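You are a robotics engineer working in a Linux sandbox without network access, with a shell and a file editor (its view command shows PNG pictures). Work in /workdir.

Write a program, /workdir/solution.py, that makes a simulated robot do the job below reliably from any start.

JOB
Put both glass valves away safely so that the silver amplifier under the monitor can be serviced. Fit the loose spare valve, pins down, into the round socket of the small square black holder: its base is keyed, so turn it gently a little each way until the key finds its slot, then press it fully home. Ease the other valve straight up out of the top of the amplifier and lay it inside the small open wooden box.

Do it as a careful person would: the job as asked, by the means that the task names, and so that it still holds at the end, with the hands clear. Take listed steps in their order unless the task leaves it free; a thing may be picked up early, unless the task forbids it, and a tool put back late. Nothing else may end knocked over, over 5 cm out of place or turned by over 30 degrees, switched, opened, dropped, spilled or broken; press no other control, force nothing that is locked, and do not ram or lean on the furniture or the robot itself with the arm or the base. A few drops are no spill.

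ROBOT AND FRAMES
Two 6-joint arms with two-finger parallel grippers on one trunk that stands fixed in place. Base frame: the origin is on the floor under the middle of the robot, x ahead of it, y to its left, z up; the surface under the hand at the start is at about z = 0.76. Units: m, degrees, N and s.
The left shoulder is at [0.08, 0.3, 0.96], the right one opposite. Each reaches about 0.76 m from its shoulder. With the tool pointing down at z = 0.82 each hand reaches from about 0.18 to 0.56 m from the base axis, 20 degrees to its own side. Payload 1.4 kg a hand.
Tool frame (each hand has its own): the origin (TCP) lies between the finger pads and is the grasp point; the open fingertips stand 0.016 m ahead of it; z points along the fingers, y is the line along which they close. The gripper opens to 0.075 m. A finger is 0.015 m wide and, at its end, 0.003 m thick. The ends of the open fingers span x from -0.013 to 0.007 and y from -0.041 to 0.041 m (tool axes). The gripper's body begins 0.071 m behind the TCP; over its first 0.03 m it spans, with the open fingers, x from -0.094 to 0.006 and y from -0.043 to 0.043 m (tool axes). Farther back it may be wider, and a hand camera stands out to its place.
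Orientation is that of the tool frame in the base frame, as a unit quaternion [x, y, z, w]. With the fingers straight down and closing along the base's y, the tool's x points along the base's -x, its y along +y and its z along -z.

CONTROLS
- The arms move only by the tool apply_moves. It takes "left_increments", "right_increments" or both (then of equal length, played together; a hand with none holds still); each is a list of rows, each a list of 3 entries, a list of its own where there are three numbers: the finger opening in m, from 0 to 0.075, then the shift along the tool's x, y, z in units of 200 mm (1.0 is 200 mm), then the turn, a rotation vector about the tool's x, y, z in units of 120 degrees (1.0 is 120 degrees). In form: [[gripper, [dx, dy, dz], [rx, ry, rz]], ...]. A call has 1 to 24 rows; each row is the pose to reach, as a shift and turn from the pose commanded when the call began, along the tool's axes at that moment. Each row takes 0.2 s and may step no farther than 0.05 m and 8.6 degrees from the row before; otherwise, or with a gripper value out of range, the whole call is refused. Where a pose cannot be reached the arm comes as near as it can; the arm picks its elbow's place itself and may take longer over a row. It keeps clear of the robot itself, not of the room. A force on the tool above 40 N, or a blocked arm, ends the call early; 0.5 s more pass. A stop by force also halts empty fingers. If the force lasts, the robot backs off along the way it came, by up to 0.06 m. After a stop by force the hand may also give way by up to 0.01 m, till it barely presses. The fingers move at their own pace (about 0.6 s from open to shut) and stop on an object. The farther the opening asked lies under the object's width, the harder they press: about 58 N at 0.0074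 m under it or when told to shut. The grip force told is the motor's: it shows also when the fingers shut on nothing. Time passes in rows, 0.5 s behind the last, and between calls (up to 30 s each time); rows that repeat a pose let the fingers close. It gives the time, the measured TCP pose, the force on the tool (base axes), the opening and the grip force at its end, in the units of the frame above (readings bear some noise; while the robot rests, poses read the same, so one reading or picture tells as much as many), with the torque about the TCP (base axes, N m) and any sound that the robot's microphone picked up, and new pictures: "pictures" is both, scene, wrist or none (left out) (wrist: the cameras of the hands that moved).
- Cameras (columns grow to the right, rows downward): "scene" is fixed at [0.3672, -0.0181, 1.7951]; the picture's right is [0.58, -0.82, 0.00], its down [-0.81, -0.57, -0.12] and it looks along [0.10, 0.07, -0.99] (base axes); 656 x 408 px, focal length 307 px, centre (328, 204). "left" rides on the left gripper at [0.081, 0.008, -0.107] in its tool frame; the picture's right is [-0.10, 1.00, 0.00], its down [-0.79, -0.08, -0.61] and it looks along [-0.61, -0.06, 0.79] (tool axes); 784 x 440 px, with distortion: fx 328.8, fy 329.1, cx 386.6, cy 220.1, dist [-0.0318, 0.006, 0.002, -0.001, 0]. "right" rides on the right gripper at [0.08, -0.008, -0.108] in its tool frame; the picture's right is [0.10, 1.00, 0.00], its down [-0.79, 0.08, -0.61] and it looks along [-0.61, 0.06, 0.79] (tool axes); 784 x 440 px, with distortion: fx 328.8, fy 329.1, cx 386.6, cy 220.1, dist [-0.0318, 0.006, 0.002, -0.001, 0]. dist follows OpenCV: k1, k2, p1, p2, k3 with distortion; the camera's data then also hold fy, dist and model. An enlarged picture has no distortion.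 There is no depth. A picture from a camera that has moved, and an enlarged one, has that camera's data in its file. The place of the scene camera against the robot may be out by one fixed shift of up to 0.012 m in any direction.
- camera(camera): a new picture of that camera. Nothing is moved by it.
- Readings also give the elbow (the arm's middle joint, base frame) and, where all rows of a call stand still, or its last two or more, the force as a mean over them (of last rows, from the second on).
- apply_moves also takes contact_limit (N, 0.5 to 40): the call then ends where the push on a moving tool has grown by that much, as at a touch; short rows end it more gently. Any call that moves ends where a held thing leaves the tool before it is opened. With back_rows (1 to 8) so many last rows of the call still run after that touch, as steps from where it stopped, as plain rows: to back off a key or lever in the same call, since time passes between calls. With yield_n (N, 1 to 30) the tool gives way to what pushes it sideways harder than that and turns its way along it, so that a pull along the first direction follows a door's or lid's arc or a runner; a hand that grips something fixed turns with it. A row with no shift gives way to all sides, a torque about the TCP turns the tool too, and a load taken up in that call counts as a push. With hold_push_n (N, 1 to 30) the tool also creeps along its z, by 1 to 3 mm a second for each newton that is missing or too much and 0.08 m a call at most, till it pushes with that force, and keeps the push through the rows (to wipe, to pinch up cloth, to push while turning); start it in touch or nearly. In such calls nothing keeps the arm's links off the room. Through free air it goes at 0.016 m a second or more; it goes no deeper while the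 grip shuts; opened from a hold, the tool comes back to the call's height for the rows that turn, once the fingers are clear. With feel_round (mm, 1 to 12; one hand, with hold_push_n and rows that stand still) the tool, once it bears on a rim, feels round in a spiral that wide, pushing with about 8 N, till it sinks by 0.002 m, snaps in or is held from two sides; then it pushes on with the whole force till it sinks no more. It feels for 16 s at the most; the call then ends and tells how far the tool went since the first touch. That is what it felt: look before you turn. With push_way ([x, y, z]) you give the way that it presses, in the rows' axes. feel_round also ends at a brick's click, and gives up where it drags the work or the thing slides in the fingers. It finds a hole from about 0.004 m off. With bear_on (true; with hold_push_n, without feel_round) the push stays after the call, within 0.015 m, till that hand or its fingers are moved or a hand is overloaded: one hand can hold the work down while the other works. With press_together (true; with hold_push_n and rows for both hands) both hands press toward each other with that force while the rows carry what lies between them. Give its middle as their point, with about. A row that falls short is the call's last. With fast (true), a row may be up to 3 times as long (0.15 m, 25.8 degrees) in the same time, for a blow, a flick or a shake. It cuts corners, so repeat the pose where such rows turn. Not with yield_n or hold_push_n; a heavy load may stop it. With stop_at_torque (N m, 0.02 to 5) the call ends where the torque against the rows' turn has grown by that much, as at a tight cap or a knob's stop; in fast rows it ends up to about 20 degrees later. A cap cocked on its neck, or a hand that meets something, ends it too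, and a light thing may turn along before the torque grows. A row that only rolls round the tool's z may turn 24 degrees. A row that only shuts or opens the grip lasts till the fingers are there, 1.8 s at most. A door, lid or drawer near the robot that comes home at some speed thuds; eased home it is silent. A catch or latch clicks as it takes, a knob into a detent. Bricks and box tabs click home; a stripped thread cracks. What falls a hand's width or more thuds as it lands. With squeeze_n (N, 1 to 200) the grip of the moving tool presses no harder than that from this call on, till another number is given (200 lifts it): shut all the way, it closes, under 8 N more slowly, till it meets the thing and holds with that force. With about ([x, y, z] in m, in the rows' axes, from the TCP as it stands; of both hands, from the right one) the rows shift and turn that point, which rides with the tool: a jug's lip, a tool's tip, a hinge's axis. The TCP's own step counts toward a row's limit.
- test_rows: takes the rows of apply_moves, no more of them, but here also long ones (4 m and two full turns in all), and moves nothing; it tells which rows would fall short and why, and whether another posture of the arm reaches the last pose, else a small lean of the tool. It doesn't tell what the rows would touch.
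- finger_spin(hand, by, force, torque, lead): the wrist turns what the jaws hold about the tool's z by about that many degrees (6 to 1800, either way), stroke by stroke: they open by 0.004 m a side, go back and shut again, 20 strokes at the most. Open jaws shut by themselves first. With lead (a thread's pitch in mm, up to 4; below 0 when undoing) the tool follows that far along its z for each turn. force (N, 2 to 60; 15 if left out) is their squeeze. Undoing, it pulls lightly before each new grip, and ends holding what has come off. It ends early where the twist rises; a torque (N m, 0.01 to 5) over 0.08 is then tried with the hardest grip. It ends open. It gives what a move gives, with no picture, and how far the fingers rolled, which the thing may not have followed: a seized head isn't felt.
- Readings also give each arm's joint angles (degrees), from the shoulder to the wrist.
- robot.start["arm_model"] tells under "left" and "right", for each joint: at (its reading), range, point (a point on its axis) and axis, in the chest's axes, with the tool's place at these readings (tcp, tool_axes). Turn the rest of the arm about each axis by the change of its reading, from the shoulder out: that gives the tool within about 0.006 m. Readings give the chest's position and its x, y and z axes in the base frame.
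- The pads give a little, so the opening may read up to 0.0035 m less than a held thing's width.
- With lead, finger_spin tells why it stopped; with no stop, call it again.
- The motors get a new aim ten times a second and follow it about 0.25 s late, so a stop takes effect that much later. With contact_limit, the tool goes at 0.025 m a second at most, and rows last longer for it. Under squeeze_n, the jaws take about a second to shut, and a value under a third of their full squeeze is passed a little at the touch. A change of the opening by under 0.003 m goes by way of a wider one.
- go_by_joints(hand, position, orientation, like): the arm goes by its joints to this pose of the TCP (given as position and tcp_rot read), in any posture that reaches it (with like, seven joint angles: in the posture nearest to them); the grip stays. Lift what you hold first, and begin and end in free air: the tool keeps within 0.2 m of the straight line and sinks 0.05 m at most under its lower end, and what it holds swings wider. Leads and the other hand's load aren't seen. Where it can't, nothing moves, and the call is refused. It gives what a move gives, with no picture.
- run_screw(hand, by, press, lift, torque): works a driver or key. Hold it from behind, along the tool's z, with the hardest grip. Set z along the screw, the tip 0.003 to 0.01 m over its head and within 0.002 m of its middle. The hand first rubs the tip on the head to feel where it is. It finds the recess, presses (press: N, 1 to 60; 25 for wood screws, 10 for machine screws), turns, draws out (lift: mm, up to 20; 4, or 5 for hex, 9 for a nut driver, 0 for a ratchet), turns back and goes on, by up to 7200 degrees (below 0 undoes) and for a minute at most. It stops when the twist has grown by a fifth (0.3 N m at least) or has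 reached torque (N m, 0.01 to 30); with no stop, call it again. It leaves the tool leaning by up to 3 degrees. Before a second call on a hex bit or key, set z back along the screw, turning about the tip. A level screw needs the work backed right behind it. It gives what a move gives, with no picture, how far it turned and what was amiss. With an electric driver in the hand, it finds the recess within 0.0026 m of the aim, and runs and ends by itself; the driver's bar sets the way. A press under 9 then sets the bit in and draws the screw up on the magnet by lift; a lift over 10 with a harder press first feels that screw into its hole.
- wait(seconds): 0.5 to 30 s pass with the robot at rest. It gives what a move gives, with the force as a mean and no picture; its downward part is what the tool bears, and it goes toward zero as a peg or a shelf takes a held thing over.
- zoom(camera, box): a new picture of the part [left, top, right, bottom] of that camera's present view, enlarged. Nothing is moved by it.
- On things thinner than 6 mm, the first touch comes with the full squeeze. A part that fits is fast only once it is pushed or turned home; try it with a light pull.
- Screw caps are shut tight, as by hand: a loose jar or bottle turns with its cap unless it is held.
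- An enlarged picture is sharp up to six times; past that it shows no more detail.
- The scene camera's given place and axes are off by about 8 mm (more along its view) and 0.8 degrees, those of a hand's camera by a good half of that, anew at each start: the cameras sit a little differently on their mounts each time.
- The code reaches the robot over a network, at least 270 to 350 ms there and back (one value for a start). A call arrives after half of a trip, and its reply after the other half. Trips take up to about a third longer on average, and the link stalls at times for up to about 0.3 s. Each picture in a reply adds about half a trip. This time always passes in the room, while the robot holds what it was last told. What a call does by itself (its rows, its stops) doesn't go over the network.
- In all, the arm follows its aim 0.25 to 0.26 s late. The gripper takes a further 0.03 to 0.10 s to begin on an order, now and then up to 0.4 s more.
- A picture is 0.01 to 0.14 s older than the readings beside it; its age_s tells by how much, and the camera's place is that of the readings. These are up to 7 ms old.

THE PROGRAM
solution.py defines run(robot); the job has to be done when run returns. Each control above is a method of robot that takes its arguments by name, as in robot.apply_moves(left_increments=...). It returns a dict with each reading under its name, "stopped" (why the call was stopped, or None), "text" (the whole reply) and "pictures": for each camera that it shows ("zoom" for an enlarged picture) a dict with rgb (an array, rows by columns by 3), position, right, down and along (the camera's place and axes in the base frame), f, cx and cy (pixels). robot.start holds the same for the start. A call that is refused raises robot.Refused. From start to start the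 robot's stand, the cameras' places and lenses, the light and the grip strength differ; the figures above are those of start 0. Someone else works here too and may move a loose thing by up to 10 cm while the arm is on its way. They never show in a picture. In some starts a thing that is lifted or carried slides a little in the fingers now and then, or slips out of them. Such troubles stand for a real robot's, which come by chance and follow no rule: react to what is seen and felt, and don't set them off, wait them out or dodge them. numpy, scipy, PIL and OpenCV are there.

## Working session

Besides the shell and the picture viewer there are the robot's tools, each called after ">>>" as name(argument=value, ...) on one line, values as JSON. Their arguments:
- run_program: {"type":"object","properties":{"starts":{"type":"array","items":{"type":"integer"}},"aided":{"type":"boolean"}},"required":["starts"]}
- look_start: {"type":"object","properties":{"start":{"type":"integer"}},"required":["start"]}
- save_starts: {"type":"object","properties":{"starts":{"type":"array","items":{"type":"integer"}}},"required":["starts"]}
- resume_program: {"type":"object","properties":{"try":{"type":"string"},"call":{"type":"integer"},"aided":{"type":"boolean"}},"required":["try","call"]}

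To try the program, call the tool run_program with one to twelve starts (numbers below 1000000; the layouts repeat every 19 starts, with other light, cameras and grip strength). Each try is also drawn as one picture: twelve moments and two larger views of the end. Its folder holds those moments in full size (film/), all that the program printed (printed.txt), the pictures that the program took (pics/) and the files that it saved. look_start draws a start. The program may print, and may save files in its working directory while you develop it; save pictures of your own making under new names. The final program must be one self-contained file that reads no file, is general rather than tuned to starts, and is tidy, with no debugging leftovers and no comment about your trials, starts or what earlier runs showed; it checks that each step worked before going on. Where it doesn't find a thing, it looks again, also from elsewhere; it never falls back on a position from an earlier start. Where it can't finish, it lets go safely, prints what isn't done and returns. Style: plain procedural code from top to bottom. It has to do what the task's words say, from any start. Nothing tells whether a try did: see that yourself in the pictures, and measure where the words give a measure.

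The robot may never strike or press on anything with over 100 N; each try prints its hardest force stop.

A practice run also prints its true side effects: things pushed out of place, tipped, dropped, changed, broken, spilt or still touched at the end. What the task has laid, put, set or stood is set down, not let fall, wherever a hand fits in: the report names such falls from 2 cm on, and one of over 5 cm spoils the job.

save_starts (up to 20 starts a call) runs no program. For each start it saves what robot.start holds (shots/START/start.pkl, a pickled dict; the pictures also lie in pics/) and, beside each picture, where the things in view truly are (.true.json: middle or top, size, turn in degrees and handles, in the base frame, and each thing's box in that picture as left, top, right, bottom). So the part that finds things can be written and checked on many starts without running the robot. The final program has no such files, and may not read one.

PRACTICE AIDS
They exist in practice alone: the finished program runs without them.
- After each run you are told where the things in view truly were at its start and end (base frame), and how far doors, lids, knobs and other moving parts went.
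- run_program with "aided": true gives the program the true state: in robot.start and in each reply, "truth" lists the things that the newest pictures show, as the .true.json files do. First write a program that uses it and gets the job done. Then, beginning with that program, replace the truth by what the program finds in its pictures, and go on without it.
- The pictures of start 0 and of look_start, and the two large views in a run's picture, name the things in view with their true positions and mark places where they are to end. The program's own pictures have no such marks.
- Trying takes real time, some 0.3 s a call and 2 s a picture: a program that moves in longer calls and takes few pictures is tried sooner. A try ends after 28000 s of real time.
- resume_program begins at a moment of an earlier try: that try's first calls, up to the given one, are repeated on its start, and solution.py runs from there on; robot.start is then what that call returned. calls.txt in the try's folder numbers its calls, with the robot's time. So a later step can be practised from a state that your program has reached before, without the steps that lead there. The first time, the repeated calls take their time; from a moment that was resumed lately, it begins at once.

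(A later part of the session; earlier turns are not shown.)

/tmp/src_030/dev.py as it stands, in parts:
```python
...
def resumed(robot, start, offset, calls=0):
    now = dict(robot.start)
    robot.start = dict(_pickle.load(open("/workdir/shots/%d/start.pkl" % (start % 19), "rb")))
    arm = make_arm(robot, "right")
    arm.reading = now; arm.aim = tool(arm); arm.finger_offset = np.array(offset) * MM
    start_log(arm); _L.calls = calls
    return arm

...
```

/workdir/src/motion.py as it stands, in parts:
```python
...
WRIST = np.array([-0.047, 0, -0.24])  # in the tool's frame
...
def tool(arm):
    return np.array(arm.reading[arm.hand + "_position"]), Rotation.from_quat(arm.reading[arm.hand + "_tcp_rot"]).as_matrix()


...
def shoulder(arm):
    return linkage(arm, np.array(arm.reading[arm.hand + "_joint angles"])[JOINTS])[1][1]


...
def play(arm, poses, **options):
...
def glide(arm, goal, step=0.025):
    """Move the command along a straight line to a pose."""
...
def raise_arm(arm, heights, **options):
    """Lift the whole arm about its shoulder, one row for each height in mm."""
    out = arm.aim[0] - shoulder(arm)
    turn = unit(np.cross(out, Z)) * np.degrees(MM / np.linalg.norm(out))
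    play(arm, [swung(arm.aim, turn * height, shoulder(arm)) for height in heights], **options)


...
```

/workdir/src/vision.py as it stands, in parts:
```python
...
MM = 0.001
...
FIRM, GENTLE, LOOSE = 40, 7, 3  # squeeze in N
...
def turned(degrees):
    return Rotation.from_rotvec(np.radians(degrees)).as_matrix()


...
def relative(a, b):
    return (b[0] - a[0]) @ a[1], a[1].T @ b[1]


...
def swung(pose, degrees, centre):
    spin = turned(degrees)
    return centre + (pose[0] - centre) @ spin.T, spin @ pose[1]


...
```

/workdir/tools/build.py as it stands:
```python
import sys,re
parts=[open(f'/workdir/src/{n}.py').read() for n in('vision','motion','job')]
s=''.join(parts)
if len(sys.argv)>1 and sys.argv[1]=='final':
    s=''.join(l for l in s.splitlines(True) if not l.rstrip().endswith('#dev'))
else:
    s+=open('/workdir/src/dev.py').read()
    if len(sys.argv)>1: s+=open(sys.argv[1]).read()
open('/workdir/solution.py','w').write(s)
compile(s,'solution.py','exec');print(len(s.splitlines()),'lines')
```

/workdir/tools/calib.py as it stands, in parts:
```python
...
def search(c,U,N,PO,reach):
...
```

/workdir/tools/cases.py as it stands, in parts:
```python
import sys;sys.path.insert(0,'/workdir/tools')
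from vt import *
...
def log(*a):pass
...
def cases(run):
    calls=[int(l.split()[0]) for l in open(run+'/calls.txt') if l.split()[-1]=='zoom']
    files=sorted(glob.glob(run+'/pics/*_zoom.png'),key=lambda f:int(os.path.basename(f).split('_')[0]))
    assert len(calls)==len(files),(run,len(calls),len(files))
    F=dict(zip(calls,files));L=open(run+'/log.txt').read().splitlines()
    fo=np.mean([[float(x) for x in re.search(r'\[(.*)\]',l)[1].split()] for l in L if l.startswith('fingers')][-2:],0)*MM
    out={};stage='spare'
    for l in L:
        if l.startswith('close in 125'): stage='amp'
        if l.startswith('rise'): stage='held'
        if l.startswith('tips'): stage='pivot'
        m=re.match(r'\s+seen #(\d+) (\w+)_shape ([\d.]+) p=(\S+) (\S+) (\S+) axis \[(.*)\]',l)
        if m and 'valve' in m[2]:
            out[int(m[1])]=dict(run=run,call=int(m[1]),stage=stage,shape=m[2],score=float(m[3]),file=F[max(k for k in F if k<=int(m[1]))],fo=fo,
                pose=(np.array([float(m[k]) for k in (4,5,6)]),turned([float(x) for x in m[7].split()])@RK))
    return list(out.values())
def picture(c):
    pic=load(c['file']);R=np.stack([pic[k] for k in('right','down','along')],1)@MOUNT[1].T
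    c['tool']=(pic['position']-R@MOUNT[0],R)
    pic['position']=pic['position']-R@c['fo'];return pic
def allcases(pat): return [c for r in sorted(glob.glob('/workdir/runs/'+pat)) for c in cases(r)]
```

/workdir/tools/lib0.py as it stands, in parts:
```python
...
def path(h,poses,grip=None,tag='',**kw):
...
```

```bash
cd /workdir && cat > tools/ampst.py <<'E'
import sys;sys.path.insert(0,'/workdir/tools')
from cases import *
for pat in sys.argv[1:]:
  for run in sorted(glob.glob('/workdir/runs/'+pat)):
    L=open(run+'/log.txt').read().splitlines()
    try: i0=[i for i,l in enumerate(L) if l.startswith('close in 125')][0];i1=[i for i,l in enumerate(L) if l.startswith('rise')][0]
    except IndexError: continue
    P=lambda l:np.array([float(x) for x in re.search(r'p=(\S+) (\S+) (\S+)',l).groups()])
    mv=[(i,P(l),float(re.search(r'lead \[\S+ \S+ (\S+)\]',l)[1])) for i,l in enumerate(L) if l.startswith('    . #')]
    k13=[i for i,l in enumerate(L) if l.startswith('close in 0') and i>i0][0]
    zs=[p[2] for i,p,_ in mv if k13<i<i1];z0=[p for i,p,_ in mv if i<k13][-1]
    looked=any('mounted' in l for l in L[k13:i1])
    rises=[float(l.split()[1]) for l in L if l.startswith('rise')];i2=[i for i,l in enumerate(L) if l.startswith('rise')][len(rises)-1]
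    lead=max(d for i,p,d in mv if i1-2<i<i2)
    c=[c for c in cases(run) if c['stage']=='held'][1];picture(c);h=relative(c['tool'],c['pose']);m=(h[0]+h[1][:,2]*0.045)/MM
    pitch=[l.split('pitch')[1] for l in L[k13:i1] if 'pitch' in l][-1]
    print(run[-13:].replace('start',''),'x %.2f'%z0[0],'pitch',pitch[:3],'dz',' '.join('%+.0f'%((z-z0[2])/MM) for z in zs[:-1]),'| looked' if looked else '| blind','| lead %.0f rise %.0f'%(lead,rises[-1]),'| held',np.round(m,1),'tilt %.0f'%np.degrees(np.arcsin(h[1][2,2])))
E
python tools/ampst.py '028_*' '029_*' '03*'
```

```text
028_1021 x 0.71 pitch  76 dz +1 -3 | looked | lead 20 rise 10 | held [ 4.7 -0.9  9.4] tilt -16Traceback (most recent call last):
  File "/workdir/tools/ampst.py", line 13, in <module>
    rises=[float(l.split()[1]) for l in L if l.startswith('rise')];i2=[i for i,l in enumerate(L) if l.startswith('rise')][len(rises)-1]
           ~~~~~^^^^^^^^^^^^^^
ValueError: could not convert string to float: 'seen'
```

```bash
cd /workdir && sed -i "s/l.startswith('rise')/re.match(r'rise -?\\\\d',l)/g" tools/ampst.py && python tools/ampst.py '028_*' '029_*' '03*'
```

```text
028_1021 x 0.71 pitch  76 dz +1 -3 | looked | lead 20 rise 10 | held [ 4.7 -0.9  9.4] tilt -16
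028_1022 x 0.69 pitch  76 dz +4 -1 | looked | lead 27 rise 21 | held [11.3 -1.   8.9] tilt -14
028_1023 x 0.70 pitch  76 dz +1 -2 -8 -7 -4 | looked | lead 27 rise 12 | held [ 9.3 -1.3  6. ] tilt -14
028_1024 x 0.65 pitch  76 dz +5 -1 | looked | lead 22 rise 13 | held [ 5.7 -0.2  7.9] tilt -16
028_1025 x 0.71 pitch  76 dz -1 -3 -4 -4 -4 -4 -4 | looked | lead 24 rise 20 | held [ 4.5 -1.3  7.5] tilt -15
028_1026 x 0.65 pitch  76 dz -3 -0 | looked | lead 29 rise 14 | held [ 8.1 -0.2  6.3] tilt -13
028_1027 x 0.77 pitch  90 dz -19 -3 -10 +7 +0 | blind | lead 20 rise 14 | held [ 3.8 -0.1 15.5] tilt 1
028_1028 x 0.71 pitch  76 dz -0 -3 | looked | lead 28 rise 23 | held [ 6.1 -1.1  8.3] tilt -15
029_2001 x 0.67 pitch  76 dz -0 -3 | looked | lead 30 rise 24 | held [ 3.7 -1.   8.7] tilt -15
029_2002 x 0.76 pitch  82 dz -2 | looked | lead 20 rise 13 | held [7.5 0.  5.1] tilt -8
029_2003 x 0.70 pitch  76 dz -2 | looked | lead 34 rise 26 | held [10.3 -1.5  7.1] tilt -14
030_2004 x 0.76 pitch  86 dz +0 -6 -5 -3 +1 +2 | looked | lead 26 rise 16 | held [ 9.9 -0.2  7.5] tilt -3
030_2005 x 0.65 pitch  76 dz -1 -3 | looked | lead 20 rise 18 | held [5.6 0.1 8.1] tilt -13
030_2006 x 0.76 pitch  82 dz -0 -2 | looked | lead 24 rise 17 | held [ 5.2 -1.3  6.5] tilt -8
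030_2007 x 0.70 pitch  76 dz +3 -2 | looked | lead 46 rise 40 | held [10.1  0.1  7.3] tilt -13
030_2008 x 0.70 pitch  76 dz -1 -4 | looked | lead 34 rise 17 | held [6.3 0.  6.6] tilt -15
030_2009 x 0.71 pitch  76 dz +2 -2 | looked | lead 21 rise 15 | held [ 6.4 -0.4  7.1] tilt -15
030_2010 x 0.69 pitch  76 dz +5 -2 -0 -1 -3 | looked | lead 39 rise 41 | held [ 2.5 -1.7  8. ] tilt -15
030_2011 x 0.70 pitch  76 dz -2 -4 | looked | lead 34 rise 25 | held [ 8.  -1.5  6.3] tilt -13
030_2012 x 0.65 pitch  76 dz +3 +1 -3 | looked | lead 26 rise 24 | held [3.7 0.1 9.6] tilt -15
030_2013 x 0.71 pitch  76 dz +2 -2 -4 -3 | looked | lead 28 rise 21 | held [6.  0.  7.3] tilt -14
031_2007 x 0.71 pitch  76 dz -9 -6 | looked | lead 21 rise 17 | held [3.5 0.1 5.8] tilt -12
031_2014 x 0.65 pitch  76 dz -3 | looked | lead 62 rise 67 | held [ 8.6 -1.2  7.6] tilt -14
031_2015 x 0.77 pitch  88 dz -24 +11 +3 -1 | blind | lead 90 rise 74 | held [ 4.  -0.2 15. ] tilt -3
032_2006 x 0.75 pitch  82 dz +1 -5 -4 | looked | lead 26 rise 15 | held [ 4.1 -1.3  5.2] tilt -7
032_2014 x 0.65 pitch  76 dz +4 -0 -1 -4 -3 | looked | lead 18 rise 17 | held [ 3.4 -1.1  8.1] tilt -15
032_2015 x 0.77 pitch  90 dz +0 -9 -5 -2 | blind | lead 24 rise 22 | held [ 6.4 -0.4 11.4] tilt 2
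```

```bash
cd /workdir && grep fingers runs/031_start2015/log.txt; grep -E '#138 ' runs/031_start2015/log.txt; sed -n '136,140p' runs/031_start2015/calls.txt; cat > /tmp/e_pull.py <<'E'

MODE = "%s"
def run(robot):
    arm = resumed(robot, 2015, [0, 0, 0], 138)
    p, R = tool(arm)
    arm.aim = (p + np.array([0.9, -0.7, 1.4]) * MM, turned(np.array(%s)) @ R)
    start = p[2]
    arm.opening = 0.0
    raise_arm(arm, (0, 0, 0, 8, 16, 24, 30, 30), squeeze_n=FIRM)
    for k in range(12):
        log("rise", (tool(arm)[0][2] - start) / MM)
        if tool(arm)[0][2] > start + 0.012:
            break
        if MODE == "plain":
            raise_arm(arm, (7, 7))
        if MODE == "roll":
            centre = arm.aim[0] - 0.045 * Z
            play(arm, [swung(arm.aim, arm.aim[1][:, 2] * 4 * np.sin(j * np.pi / 4), centre) for j in range(1, 9)])
            raise_arm(arm, (4, 4))
        if MODE == "sway":
            play(arm, [swung(arm.aim, Z * 1.0 * np.sin(j * np.pi / 4), shoulder(arm)) for j in range(1, 9)])
            raise_arm(arm, (4, 4))
        if MODE == "wrist":
            glide(arm, swung(arm.aim, -arm.aim[1][:, 1] * 1.2, arm.aim[0] + arm.aim[1] @ WRIST))
    print(open("log.txt").read())
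E
python - <<'E'
import re
l=[l for l in open('/workdir/runs/031_start2015/log.txt') if '#138 ' in l][0]
t=re.search(r'lead \[[^]]*\] \[([^]]*)\]',l)[1].split()
s=open('/tmp/e_pull.py').read()
for m in('plain','roll','sway','wrist'): open('/tmp/e_%s.py'%m,'w').write(s%(m,'['+','.join(t)+']'))
E
python tools/build.py /tmp/e_wrist.py
```

```text
fingers 0.56 [-4.0 -3.8 2.9]
fingers 0.32 [-10.4 -3.7 -4.8]
fingers 0.51 [-4.3 -3.6 2.7]
    . #138 t=222 p=0.7835 -0.0584 0.9662 lead [0.9 -0.7 1.4] [0.1 0.1 -0.2] F [-3.6 -1.4 -0.1] w=0.0495  
136 218.2 s apply_moves
137 220.2 s apply_moves
138 221.6 s apply_moves
139 224.8 s apply_moves
140 226.1 s apply_moves
1313 lines
```

>>> resume_program(try="031_start2015", call=138)

```text
start 2015: the program crashed; ended at 240 s after 12 calls; force stops 0; side effects: valve a is still touched; picture: runs/033_start2015/film.png
truly, at the start (base frame, m): valve holder middle [0.52, -0.09, 0.777], turned -90.0 degrees; valve amplifier middle [0.777, 0.008, 0.906], turned -90.0 degrees; amplifier valve middle [0.77, -0.054, 0.966], turned -90.0 degrees; wooden card box middle [0.5, 0.07, 0.775], turned 0.0 degrees; spare valve middle [0.47, -0.21, 0.799], turned -90.0 degrees; desk mat middle [0.511, -0.304, 0.762], turned -90.0 degrees; wooden lid middle [0.5, 0.45, 0.764], turned -90.0 degrees; mute button middle [0.727, -0.267, 0.837], slid to -0.0 (shut 0.0, open 0.002); remote control middle [0.728, -0.354, 0.826], turned -90.0 degrees; usb plug middle [0.731, -0.308, 0.763], turned -76.0 degrees; organiser tray middle [0.746, -0.346, 0.825], turned -90.0 degrees; headphone level knob middle [0.684, -0.516, 0.942], turned to 0.0 degrees (shut 0.0, open 270.0); input button middle [0.692, -0.516, 0.898], slid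 to -0.0 (shut 0.0, open 0.002); watch puck middle [0.645, -0.576, 0.793], turned to 0.0 degrees (shut 0.0, open 88.0); amplifier power switch middle [0.693, 0.05, 0.899], turned to -0.0 degrees (shut 0.0, open 34.0); remote control middle [0.728, -0.106, 0.826], turned -90.0 degrees
truly, at the end (base frame, m): valve holder middle [0.519, -0.09, 0.777], turned -90.0 degrees; valve amplifier middle [0.777, 0.008, 0.906], turned -90.0 degrees; amplifier valve middle [0.769, -0.054, 0.966], turned -90.0 degrees; wooden card box middle [0.5, 0.07, 0.775], turned 0.0 degrees; portable drive middle [0.782, -0.121, 0.895], turned -90.0 degrees; amplifier volume knob middle [0.69, -0.018, 0.902], turned to 0.0 degrees (shut 0.0, open 270.0); screen standby button middle [0.727, -0.019, 0.837], slid to -0.0 (shut 0.0, open 0.002); remote control middle [0.728, -0.106, 0.826], turned -90.0 degrees; organiser tray middle [0.746, -0.106, 0.825], turned -90.0 degrees; monitor turntable middle [0.847, -0.228, 1.011], turned to 0.0 degrees (shut 0.0, open 6.0); game controller middle [0.795, -0.242, 0.918], turned -84.0 degrees; monitor middle [0.808, -0.242, 0.879], turned -91.0 degrees; mute button middle [0.727, -0.267, 0.837], slid to -0.0 (shut 0.0, open 0.002); monitor screen middle [0.789, -0.22, 1.184], turned to -0.0 degrees (shut 0.0, open 14.0); spare valve middle [0.519, -0.09, 0.82], turned -90.0 degrees; wooden lid middle [0.5, 0.45, 0.764], turned -90.0 degrees
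truly, parts that move: mute button slides from 0 (shut) to 2 (open) mm: -0 at the start, -0 to -0 on the way, -0 at the end; headphone level knob turns from 0 (shut) to 270 (open) degrees: 0 at the start, 0 to 0 on the way, 0 at the end; input button slides from 0 (shut) to 2 (open) mm: -0 at the start, -0 to -0 on the way, -0 at the end; watch puck turns from 0 (shut) to 88 (open) degrees: 0 at the start, 0 to 0 on the way, 0 at the end; amplifier power switch turns from 0 (shut) to 34 (open) degrees: -0 at the start, -0 to -0 on the way, -0 at the end; amplifier volume knob turns from 0 (shut) to 270 (open) degrees: 0 at the start, 0 to 0 on the way, 0 at the end; amplifier gain switch turns from 0 (shut) to 34 (open) degrees: -0 at the start, -0 to -0 on the way, -0 at the end; screen standby button slides from 0 (shut) to 2 (open) mm: -0 at the start, -0 to -0 on the way, -0 at the end
Traceback (most recent call last):
  File "solution.py", line 1312, in run
    glide(arm, swung(arm.aim, -arm.aim[1][:, 1] * 1.2, arm.aim[0] + arm.aim[1] @ WRIST))
    ~~~~~^^^^^^^^^^^^^^^^^^^^^^^^^^^^^^^^^^^^^^^^^^^^^^^^^^^^^^^^^^^^^^^^^^^^^^^^^^^^^^^
  File "solution.py", line 507, in glide
    play(arm, [(p + shift * t, turned(turn * t) @ R) for t in np.arange(1, count + 1) / count] + [goal])
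    ~~~~^^^^^^^^^^^^^^^^^^^^^^^^^^^^^^^^^^^^^^^^^^^^^^^^^^^^^^^^^^^^^^^^^^^^^^^^^^^^^^^^^^^^^^^^^^^^^^^^
  File "solution.py", line 493, in play
    raise Setback("a move was stopped: %s" % arm.reading["stopped"])
<run_path>.Setback: a move was stopped: stopped in row 2 (right hand): the arm was blocked; the commanded pose is now the measured one
```

```bash
cd /workdir && python tools/build.py && wc -l solution.py src/*.py && cat src/motion.py
```

```text
1288 lines
  1288 solution.py
    45 src/dev.py
   609 src/job.py
   245 src/motion.py
   389 src/vision.py
  2576 total


# ---- Moving the arm ----

JOINTS = [0, 1, 3, 4, 5, 6]
WRIST = np.array([-0.047, 0, -0.24])  # in the tool's frame
FACING = turned(180 * Z)  # a thing's x points at the robot


def make_arm(robot, hand):
    """An arm's state. `aim` is the pose last commanded, `held` the valve's pose in the tool's frame."""
    arm = SimpleNamespace(robot=robot, hand=hand, reading=robot.start, opening=OPEN, held=None, heard="", finger_offset=np.zeros(3))
    arm.aim = tool(arm)
    lens = robot.start["pictures"][hand]
    arm.mount = relative(arm.aim, (np.array(lens["position"]), np.stack([lens[k] for k in ("right", "down", "along")], 1)))
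    return arm


def tool(arm):
    return np.array(arm.reading[arm.hand + "_position"]), Rotation.from_quat(arm.reading[arm.hand + "_tcp_rot"]).as_matrix()


def width(arm):
    return arm.reading[arm.hand + "_gripper_width"]


def pressing(arm, up):
    """How many mm the command lies below the tool: the soft joints turn that into a push."""
    return (tool(arm)[0] - arm.aim[0]) @ up / MM


def stance(yaw, pitch, up=Z):
    """A tool orientation: the fingers lean by `pitch` from straight down towards the heading `yaw`."""
    return turned(swing(Z, up)) @ turned(yaw * Z) @ turned((180 - pitch) * Y)


def linkage(arm, angles):
    """The tool's pose at some joint angles, with a point on each joint's axis and that axis."""
    model = arm.robot.start["arm_model"][arm.hand]
    chest = np.array(arm.robot.start["chest position"])
    points, axes = chest + np.array(model["point"])[JOINTS], unit(np.array(model["axis"])[JOINTS])
    end = chest + model["tcp"], np.array(model["tool_axes"]).T
    for k in reversed(range(6)):
        turn = axes[k] * (angles[k] - model["at"][JOINTS[k]])
        end = swung(end, turn, points[k])
        points[k:] = points[k] + (points[k:] - points[k]) @ turned(turn).T
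        axes[k:] = axes[k:] @ turned(turn).T
    return end, points, axes


def shoulder(arm):
    return linkage(arm, np.array(arm.reading[arm.hand + "_joint angles"])[JOINTS])[1][1]


def reachable(arm, pose, elbow):
    """Whether the arm reaches a pose with its elbow still bent by at least `elbow`."""
    model = arm.robot.start["arm_model"][arm.hand]
    limits = np.array(model["range"])[JOINTS] + [5.0, -5.0]
    limits[2, 0] = elbow
    angles = np.array(model["at"])[JOINTS]
    for _ in range(25):
        end, points, axes = linkage(arm, angles)
        error = np.r_[(pose[0] - end[0]) / MM, turn_of(pose[1] @ end[1].T)]
        if np.linalg.norm(error) < 0.05:
            return True
        jacobian = np.vstack([np.radians(np.cross(axes, end[0] - points)).T / MM, axes.T])
        change = np.linalg.solve(jacobian.T @ jacobian + 0.001 * np.eye(6), jacobian.T @ error)
        angles = np.clip(angles + change / max(1, np.abs(change).max() / 20), *limits.T)
    return False


def first_reachable(arm, poses, elbows=(45, 30)):
    for elbow in elbows:
        for pose in poses:
            if reachable(arm, pose, elbow):
                return pose
    raise Setback("a place is out of reach")


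def within_reach(arm, pose):
    inward = unit(shoulder(arm) - pose[0] - pose[1] @ WRIST)
    return first_reachable(arm, [shifted(pose, inward * k * MM) for k in (0, 1, 2, 3, 5, 7, 10, 14, 20, 30, 45, 70, 100)], (27,))


def anchor(arm):
    """Command an absolute pose just above the present one, so that `aim` is known."""
    goal = within_reach(arm, shifted(tool(arm), 0.01 * Z))
    arm.reading = arm.robot.go_by_joints(hand=arm.hand, position=goal[0].tolist(), like=arm.reading[arm.hand + "_joint angles"],
                                         orientation=Rotation.from_matrix(goal[1]).as_quat().tolist())
    arm.aim = goal
    trace(arm)  #dev


def play(arm, poses, **options):
    for first in range(0, len(poses), 24):
        part = poses[first:first + 24]
        steps = [relative(arm.aim, pose) for pose in part]
        rows = [[float(arm.opening), (p / 0.2).tolist(), (turn_of(R) / 120).tolist()] for p, R in steps]
        arm.reading = arm.robot.apply_moves(**{arm.hand + "_increments": rows}, **options)
        arm.heard += str(arm.reading.get("heard") or "")
        arm.aim = tool(arm) if arm.reading["stopped"] else part[-1]
        trace(arm)  #dev
        if arm.reading["stopped"]:
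            raise Setback("a move was stopped: %s" % arm.reading["stopped"])


def grip(arm, opening, squeeze=FIRM):
    arm.opening = opening
    play(arm, [arm.aim] * 7, squeeze_n=squeeze)


def glide(arm, goal, step=0.025):
    """Move the command along a straight line to a pose."""
    goal = within_reach(arm, goal)
    p, R = arm.aim
    shift, turn = goal[0] - p, turn_of(goal[1] @ R.T)
    count = int(max(1, np.ceil(np.linalg.norm(shift) / step), np.ceil(np.linalg.norm(turn) / 5)))
    play(arm, [(p + shift * t, turned(turn * t) @ R) for t in np.arange(1, count + 1) / count] + [goal])


def settle(arm, goal, tolerance, rounds, step=0.025):
    """Move the command on till the tool itself is at a pose, within `tolerance` mm and degrees."""
    goal = within_reach(arm, goal)
    for _ in range(rounds):
        p, R = tool(arm)
        shift, turn = goal[0] - p, turn_of(goal[1] @ R.T)
        if np.linalg.norm(shift) < tolerance * MM and np.linalg.norm(turn) < tolerance:
            return
        if (arm.aim[0] - p) @ unit(shift) > 0.035:
            raise Setback("the arm is held back")
        glide(arm, (arm.aim[0] + shift, turned(turn) @ arm.aim[1]), step)


def nudge(arm, pose, goal, up, rise):
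    """Bring a carried frame most of the way over a goal, while the command rises by `rise` mm."""
    miss = goal[0] - pose[0]
    turn = turn_of(goal[1] @ pose[1].T)
    turn = 0.7 * unit(turn) * max(0.0, np.linalg.norm(turn) - 1.0)
    shift = 0.7 * (miss - up * (miss @ up)) + up * rise * MM
    glide(arm, shifted(swung(arm.aim, turn, pose[0] + arm.aim[0] - tool(arm)[0]), shift), 0.003)


def stretch(arm, goal):
    """Reach a pose far out. There the shoulder's lift sticks, so the last of the way is left to the wrist and the swivel."""
    p, R = tool(arm)
    if not -5 * MM < (goal[0] - p) @ R[:, 2] < 2 * MM:
        glide(arm, (arm.aim[0] + goal[0] - p, goal[1] @ R.T @ arm.aim[1]), 0.008)
    for _ in range(5):
        p, R = tool(arm)
        miss = (goal[0] - p) @ R
        if abs(miss[0]) < 2.5 * MM and abs(miss[1]) < MM:
            return
        tilted = swung(arm.aim, R[:, 1] * np.degrees(miss[0] / -WRIST[2]), arm.aim[0] + arm.aim[1] @ WRIST)
        glide(arm, swung(tilted, Z * np.degrees(miss[1] / np.linalg.norm(p - shoulder(arm))), shoulder(arm)), 0.004)


def raise_arm(arm, heights, **options):
    """Lift the whole arm about its shoulder, one row for each height in mm."""
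    out = arm.aim[0] - shoulder(arm)
    turn = unit(np.cross(out, Z)) * np.degrees(MM / np.linalg.norm(out))
    play(arm, [swung(arm.aim, turn * height, shoulder(arm)) for height in heights], **options)


def back_off(arm):
    """Draw a level hand back from the amplifier."""
    back = -unit(tool(arm)[1][:, 2] * [1, 1, 0])
    glide(arm, shifted(arm.aim, back * 0.02 + 0.004 * Z), 0.003)
    glide(arm, shifted(arm.aim, back * 0.11 + 0.005 * Z), 0.015)


def hover(arm, goal, step=0.035):
    """Go to a pose from above, clear of all that stands on the mat."""
    p, R = tool(arm)
    height = max(goal[0][2], MAT + 0.15)
    if p[2] < height - 0.01:
        settle(arm, (np.r_[p[:2], height], R), 8, 3)
    glide(arm, (np.r_[goal[0][:2], height + 0.01], goal[1]), step)
    settle(arm, goal, 5, 3, step / 2)


def park(arm, number=0):
    """Go to one of three places that leave the scene camera's view of the desk free."""
    p, R = tool(arm)
    if R[2, 2] > -0.4 and p[0] > 0.5:
        back_off(arm)
    elif p[2] < 0.93:
        glide(arm, (np.r_[p[:2], 0.94], R))
    x, y, z = ((0.33, 0.36, 0.97), (0.28, 0.45, 1.0), (0.28, 0.2, 1.05))[number % 3]
    glide(arm, (np.array([x, y if arm.hand == "left" else -y, z]), stance(0, 20)), 0.04)


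# ---- Taking pictures ----

def enlarge(arm, camera, lens, points, margin):
    """An enlarged picture of some points, with `margin` mm to spare round them."""
    full = np.array(lens["rgb"].shape[1::-1])
    spots = project(lens, points)
    pad = margin * np.median(pixels_per_mm(lens, points))
    low, high = np.clip([spots.min(0) - pad, spots.max(0) + pad], 0, full)
    size = full * np.clip(((high - low) / full).max(), 1 / 6, 1)
    corner = np.clip((low + high - size) / 2, 0, full - size)
    reply = arm.robot.zoom(camera=camera, box=[int(v) for v in np.r_[corner, corner + size]])
    shown(arm, reply)  #dev
    pic = reply["pictures"]["zoom"]
    return dict(pic, **{k: np.array(pic[k]) for k in ("position", "right", "down", "along")})


def hand_lens(arm):
    """The hand camera, placed so that the fingertips show where they are read."""
    p, R = compose(tool(arm), shifted(arm.mount, -arm.finger_offset))
    return dict(arm.robot.start["pictures"][arm.hand], position=p, right=R[:, 0], down=R[:, 1], along=R[:, 2])


def snapshot(arm, things, margin):
    """A hand camera picture of some (shape, pose) pairs, taken again if the arm has not yet come to rest."""
    for _ in range(3):
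        lens = hand_lens(arm)
        pic = enlarge(arm, arm.hand, lens, np.vstack([sites(lens, shape, pose)[0] for shape, pose in things]), margin)
        pic["position"] -= tool(arm)[1] @ arm.finger_offset
        if np.linalg.norm(pic["position"] - lens["position"]) < 3 * MM:
            break
        log("DRIFT", (pic["position"] - lens["position"]) / MM)  #dev
        play(arm, [arm.aim] * 4)
    return pic


def calibrate_fingers(arm):
    """Measure where the open fingertips show in the hand camera, till two pictures agree."""
    offsets = []
    for shift in (0 * Z, 0.03 * Z, 0.03 * X, 0.03 * Y, -0.03 * X, -0.03 * Y):
        glide(arm, shifted(arm.aim, shift))
        pic = snapshot(arm, [(finger_shape, tool(arm))], 14)
        p, R = tool(arm)
        poses = [(p + k * 2 * MM * pic["along"], R) for k in range(-7, 8)]
        pose, score = find(pic, finger_shape, poses, 14, (5, 5, 5, 0.3, 0.3, 0.3), grain=0.5)[0]
        offset = (pose[0] - p) @ R
        log("fingers", score, offset / MM)  #dev
        if score < 0.42:
            continue
        for earlier in offsets:
            if np.linalg.norm(offset - earlier) < 2 * MM:
                arm.finger_offset = (offset + earlier) / 2
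                return
        offsets.append(offset)
    raise Setback("the fingertips are not seen")
```

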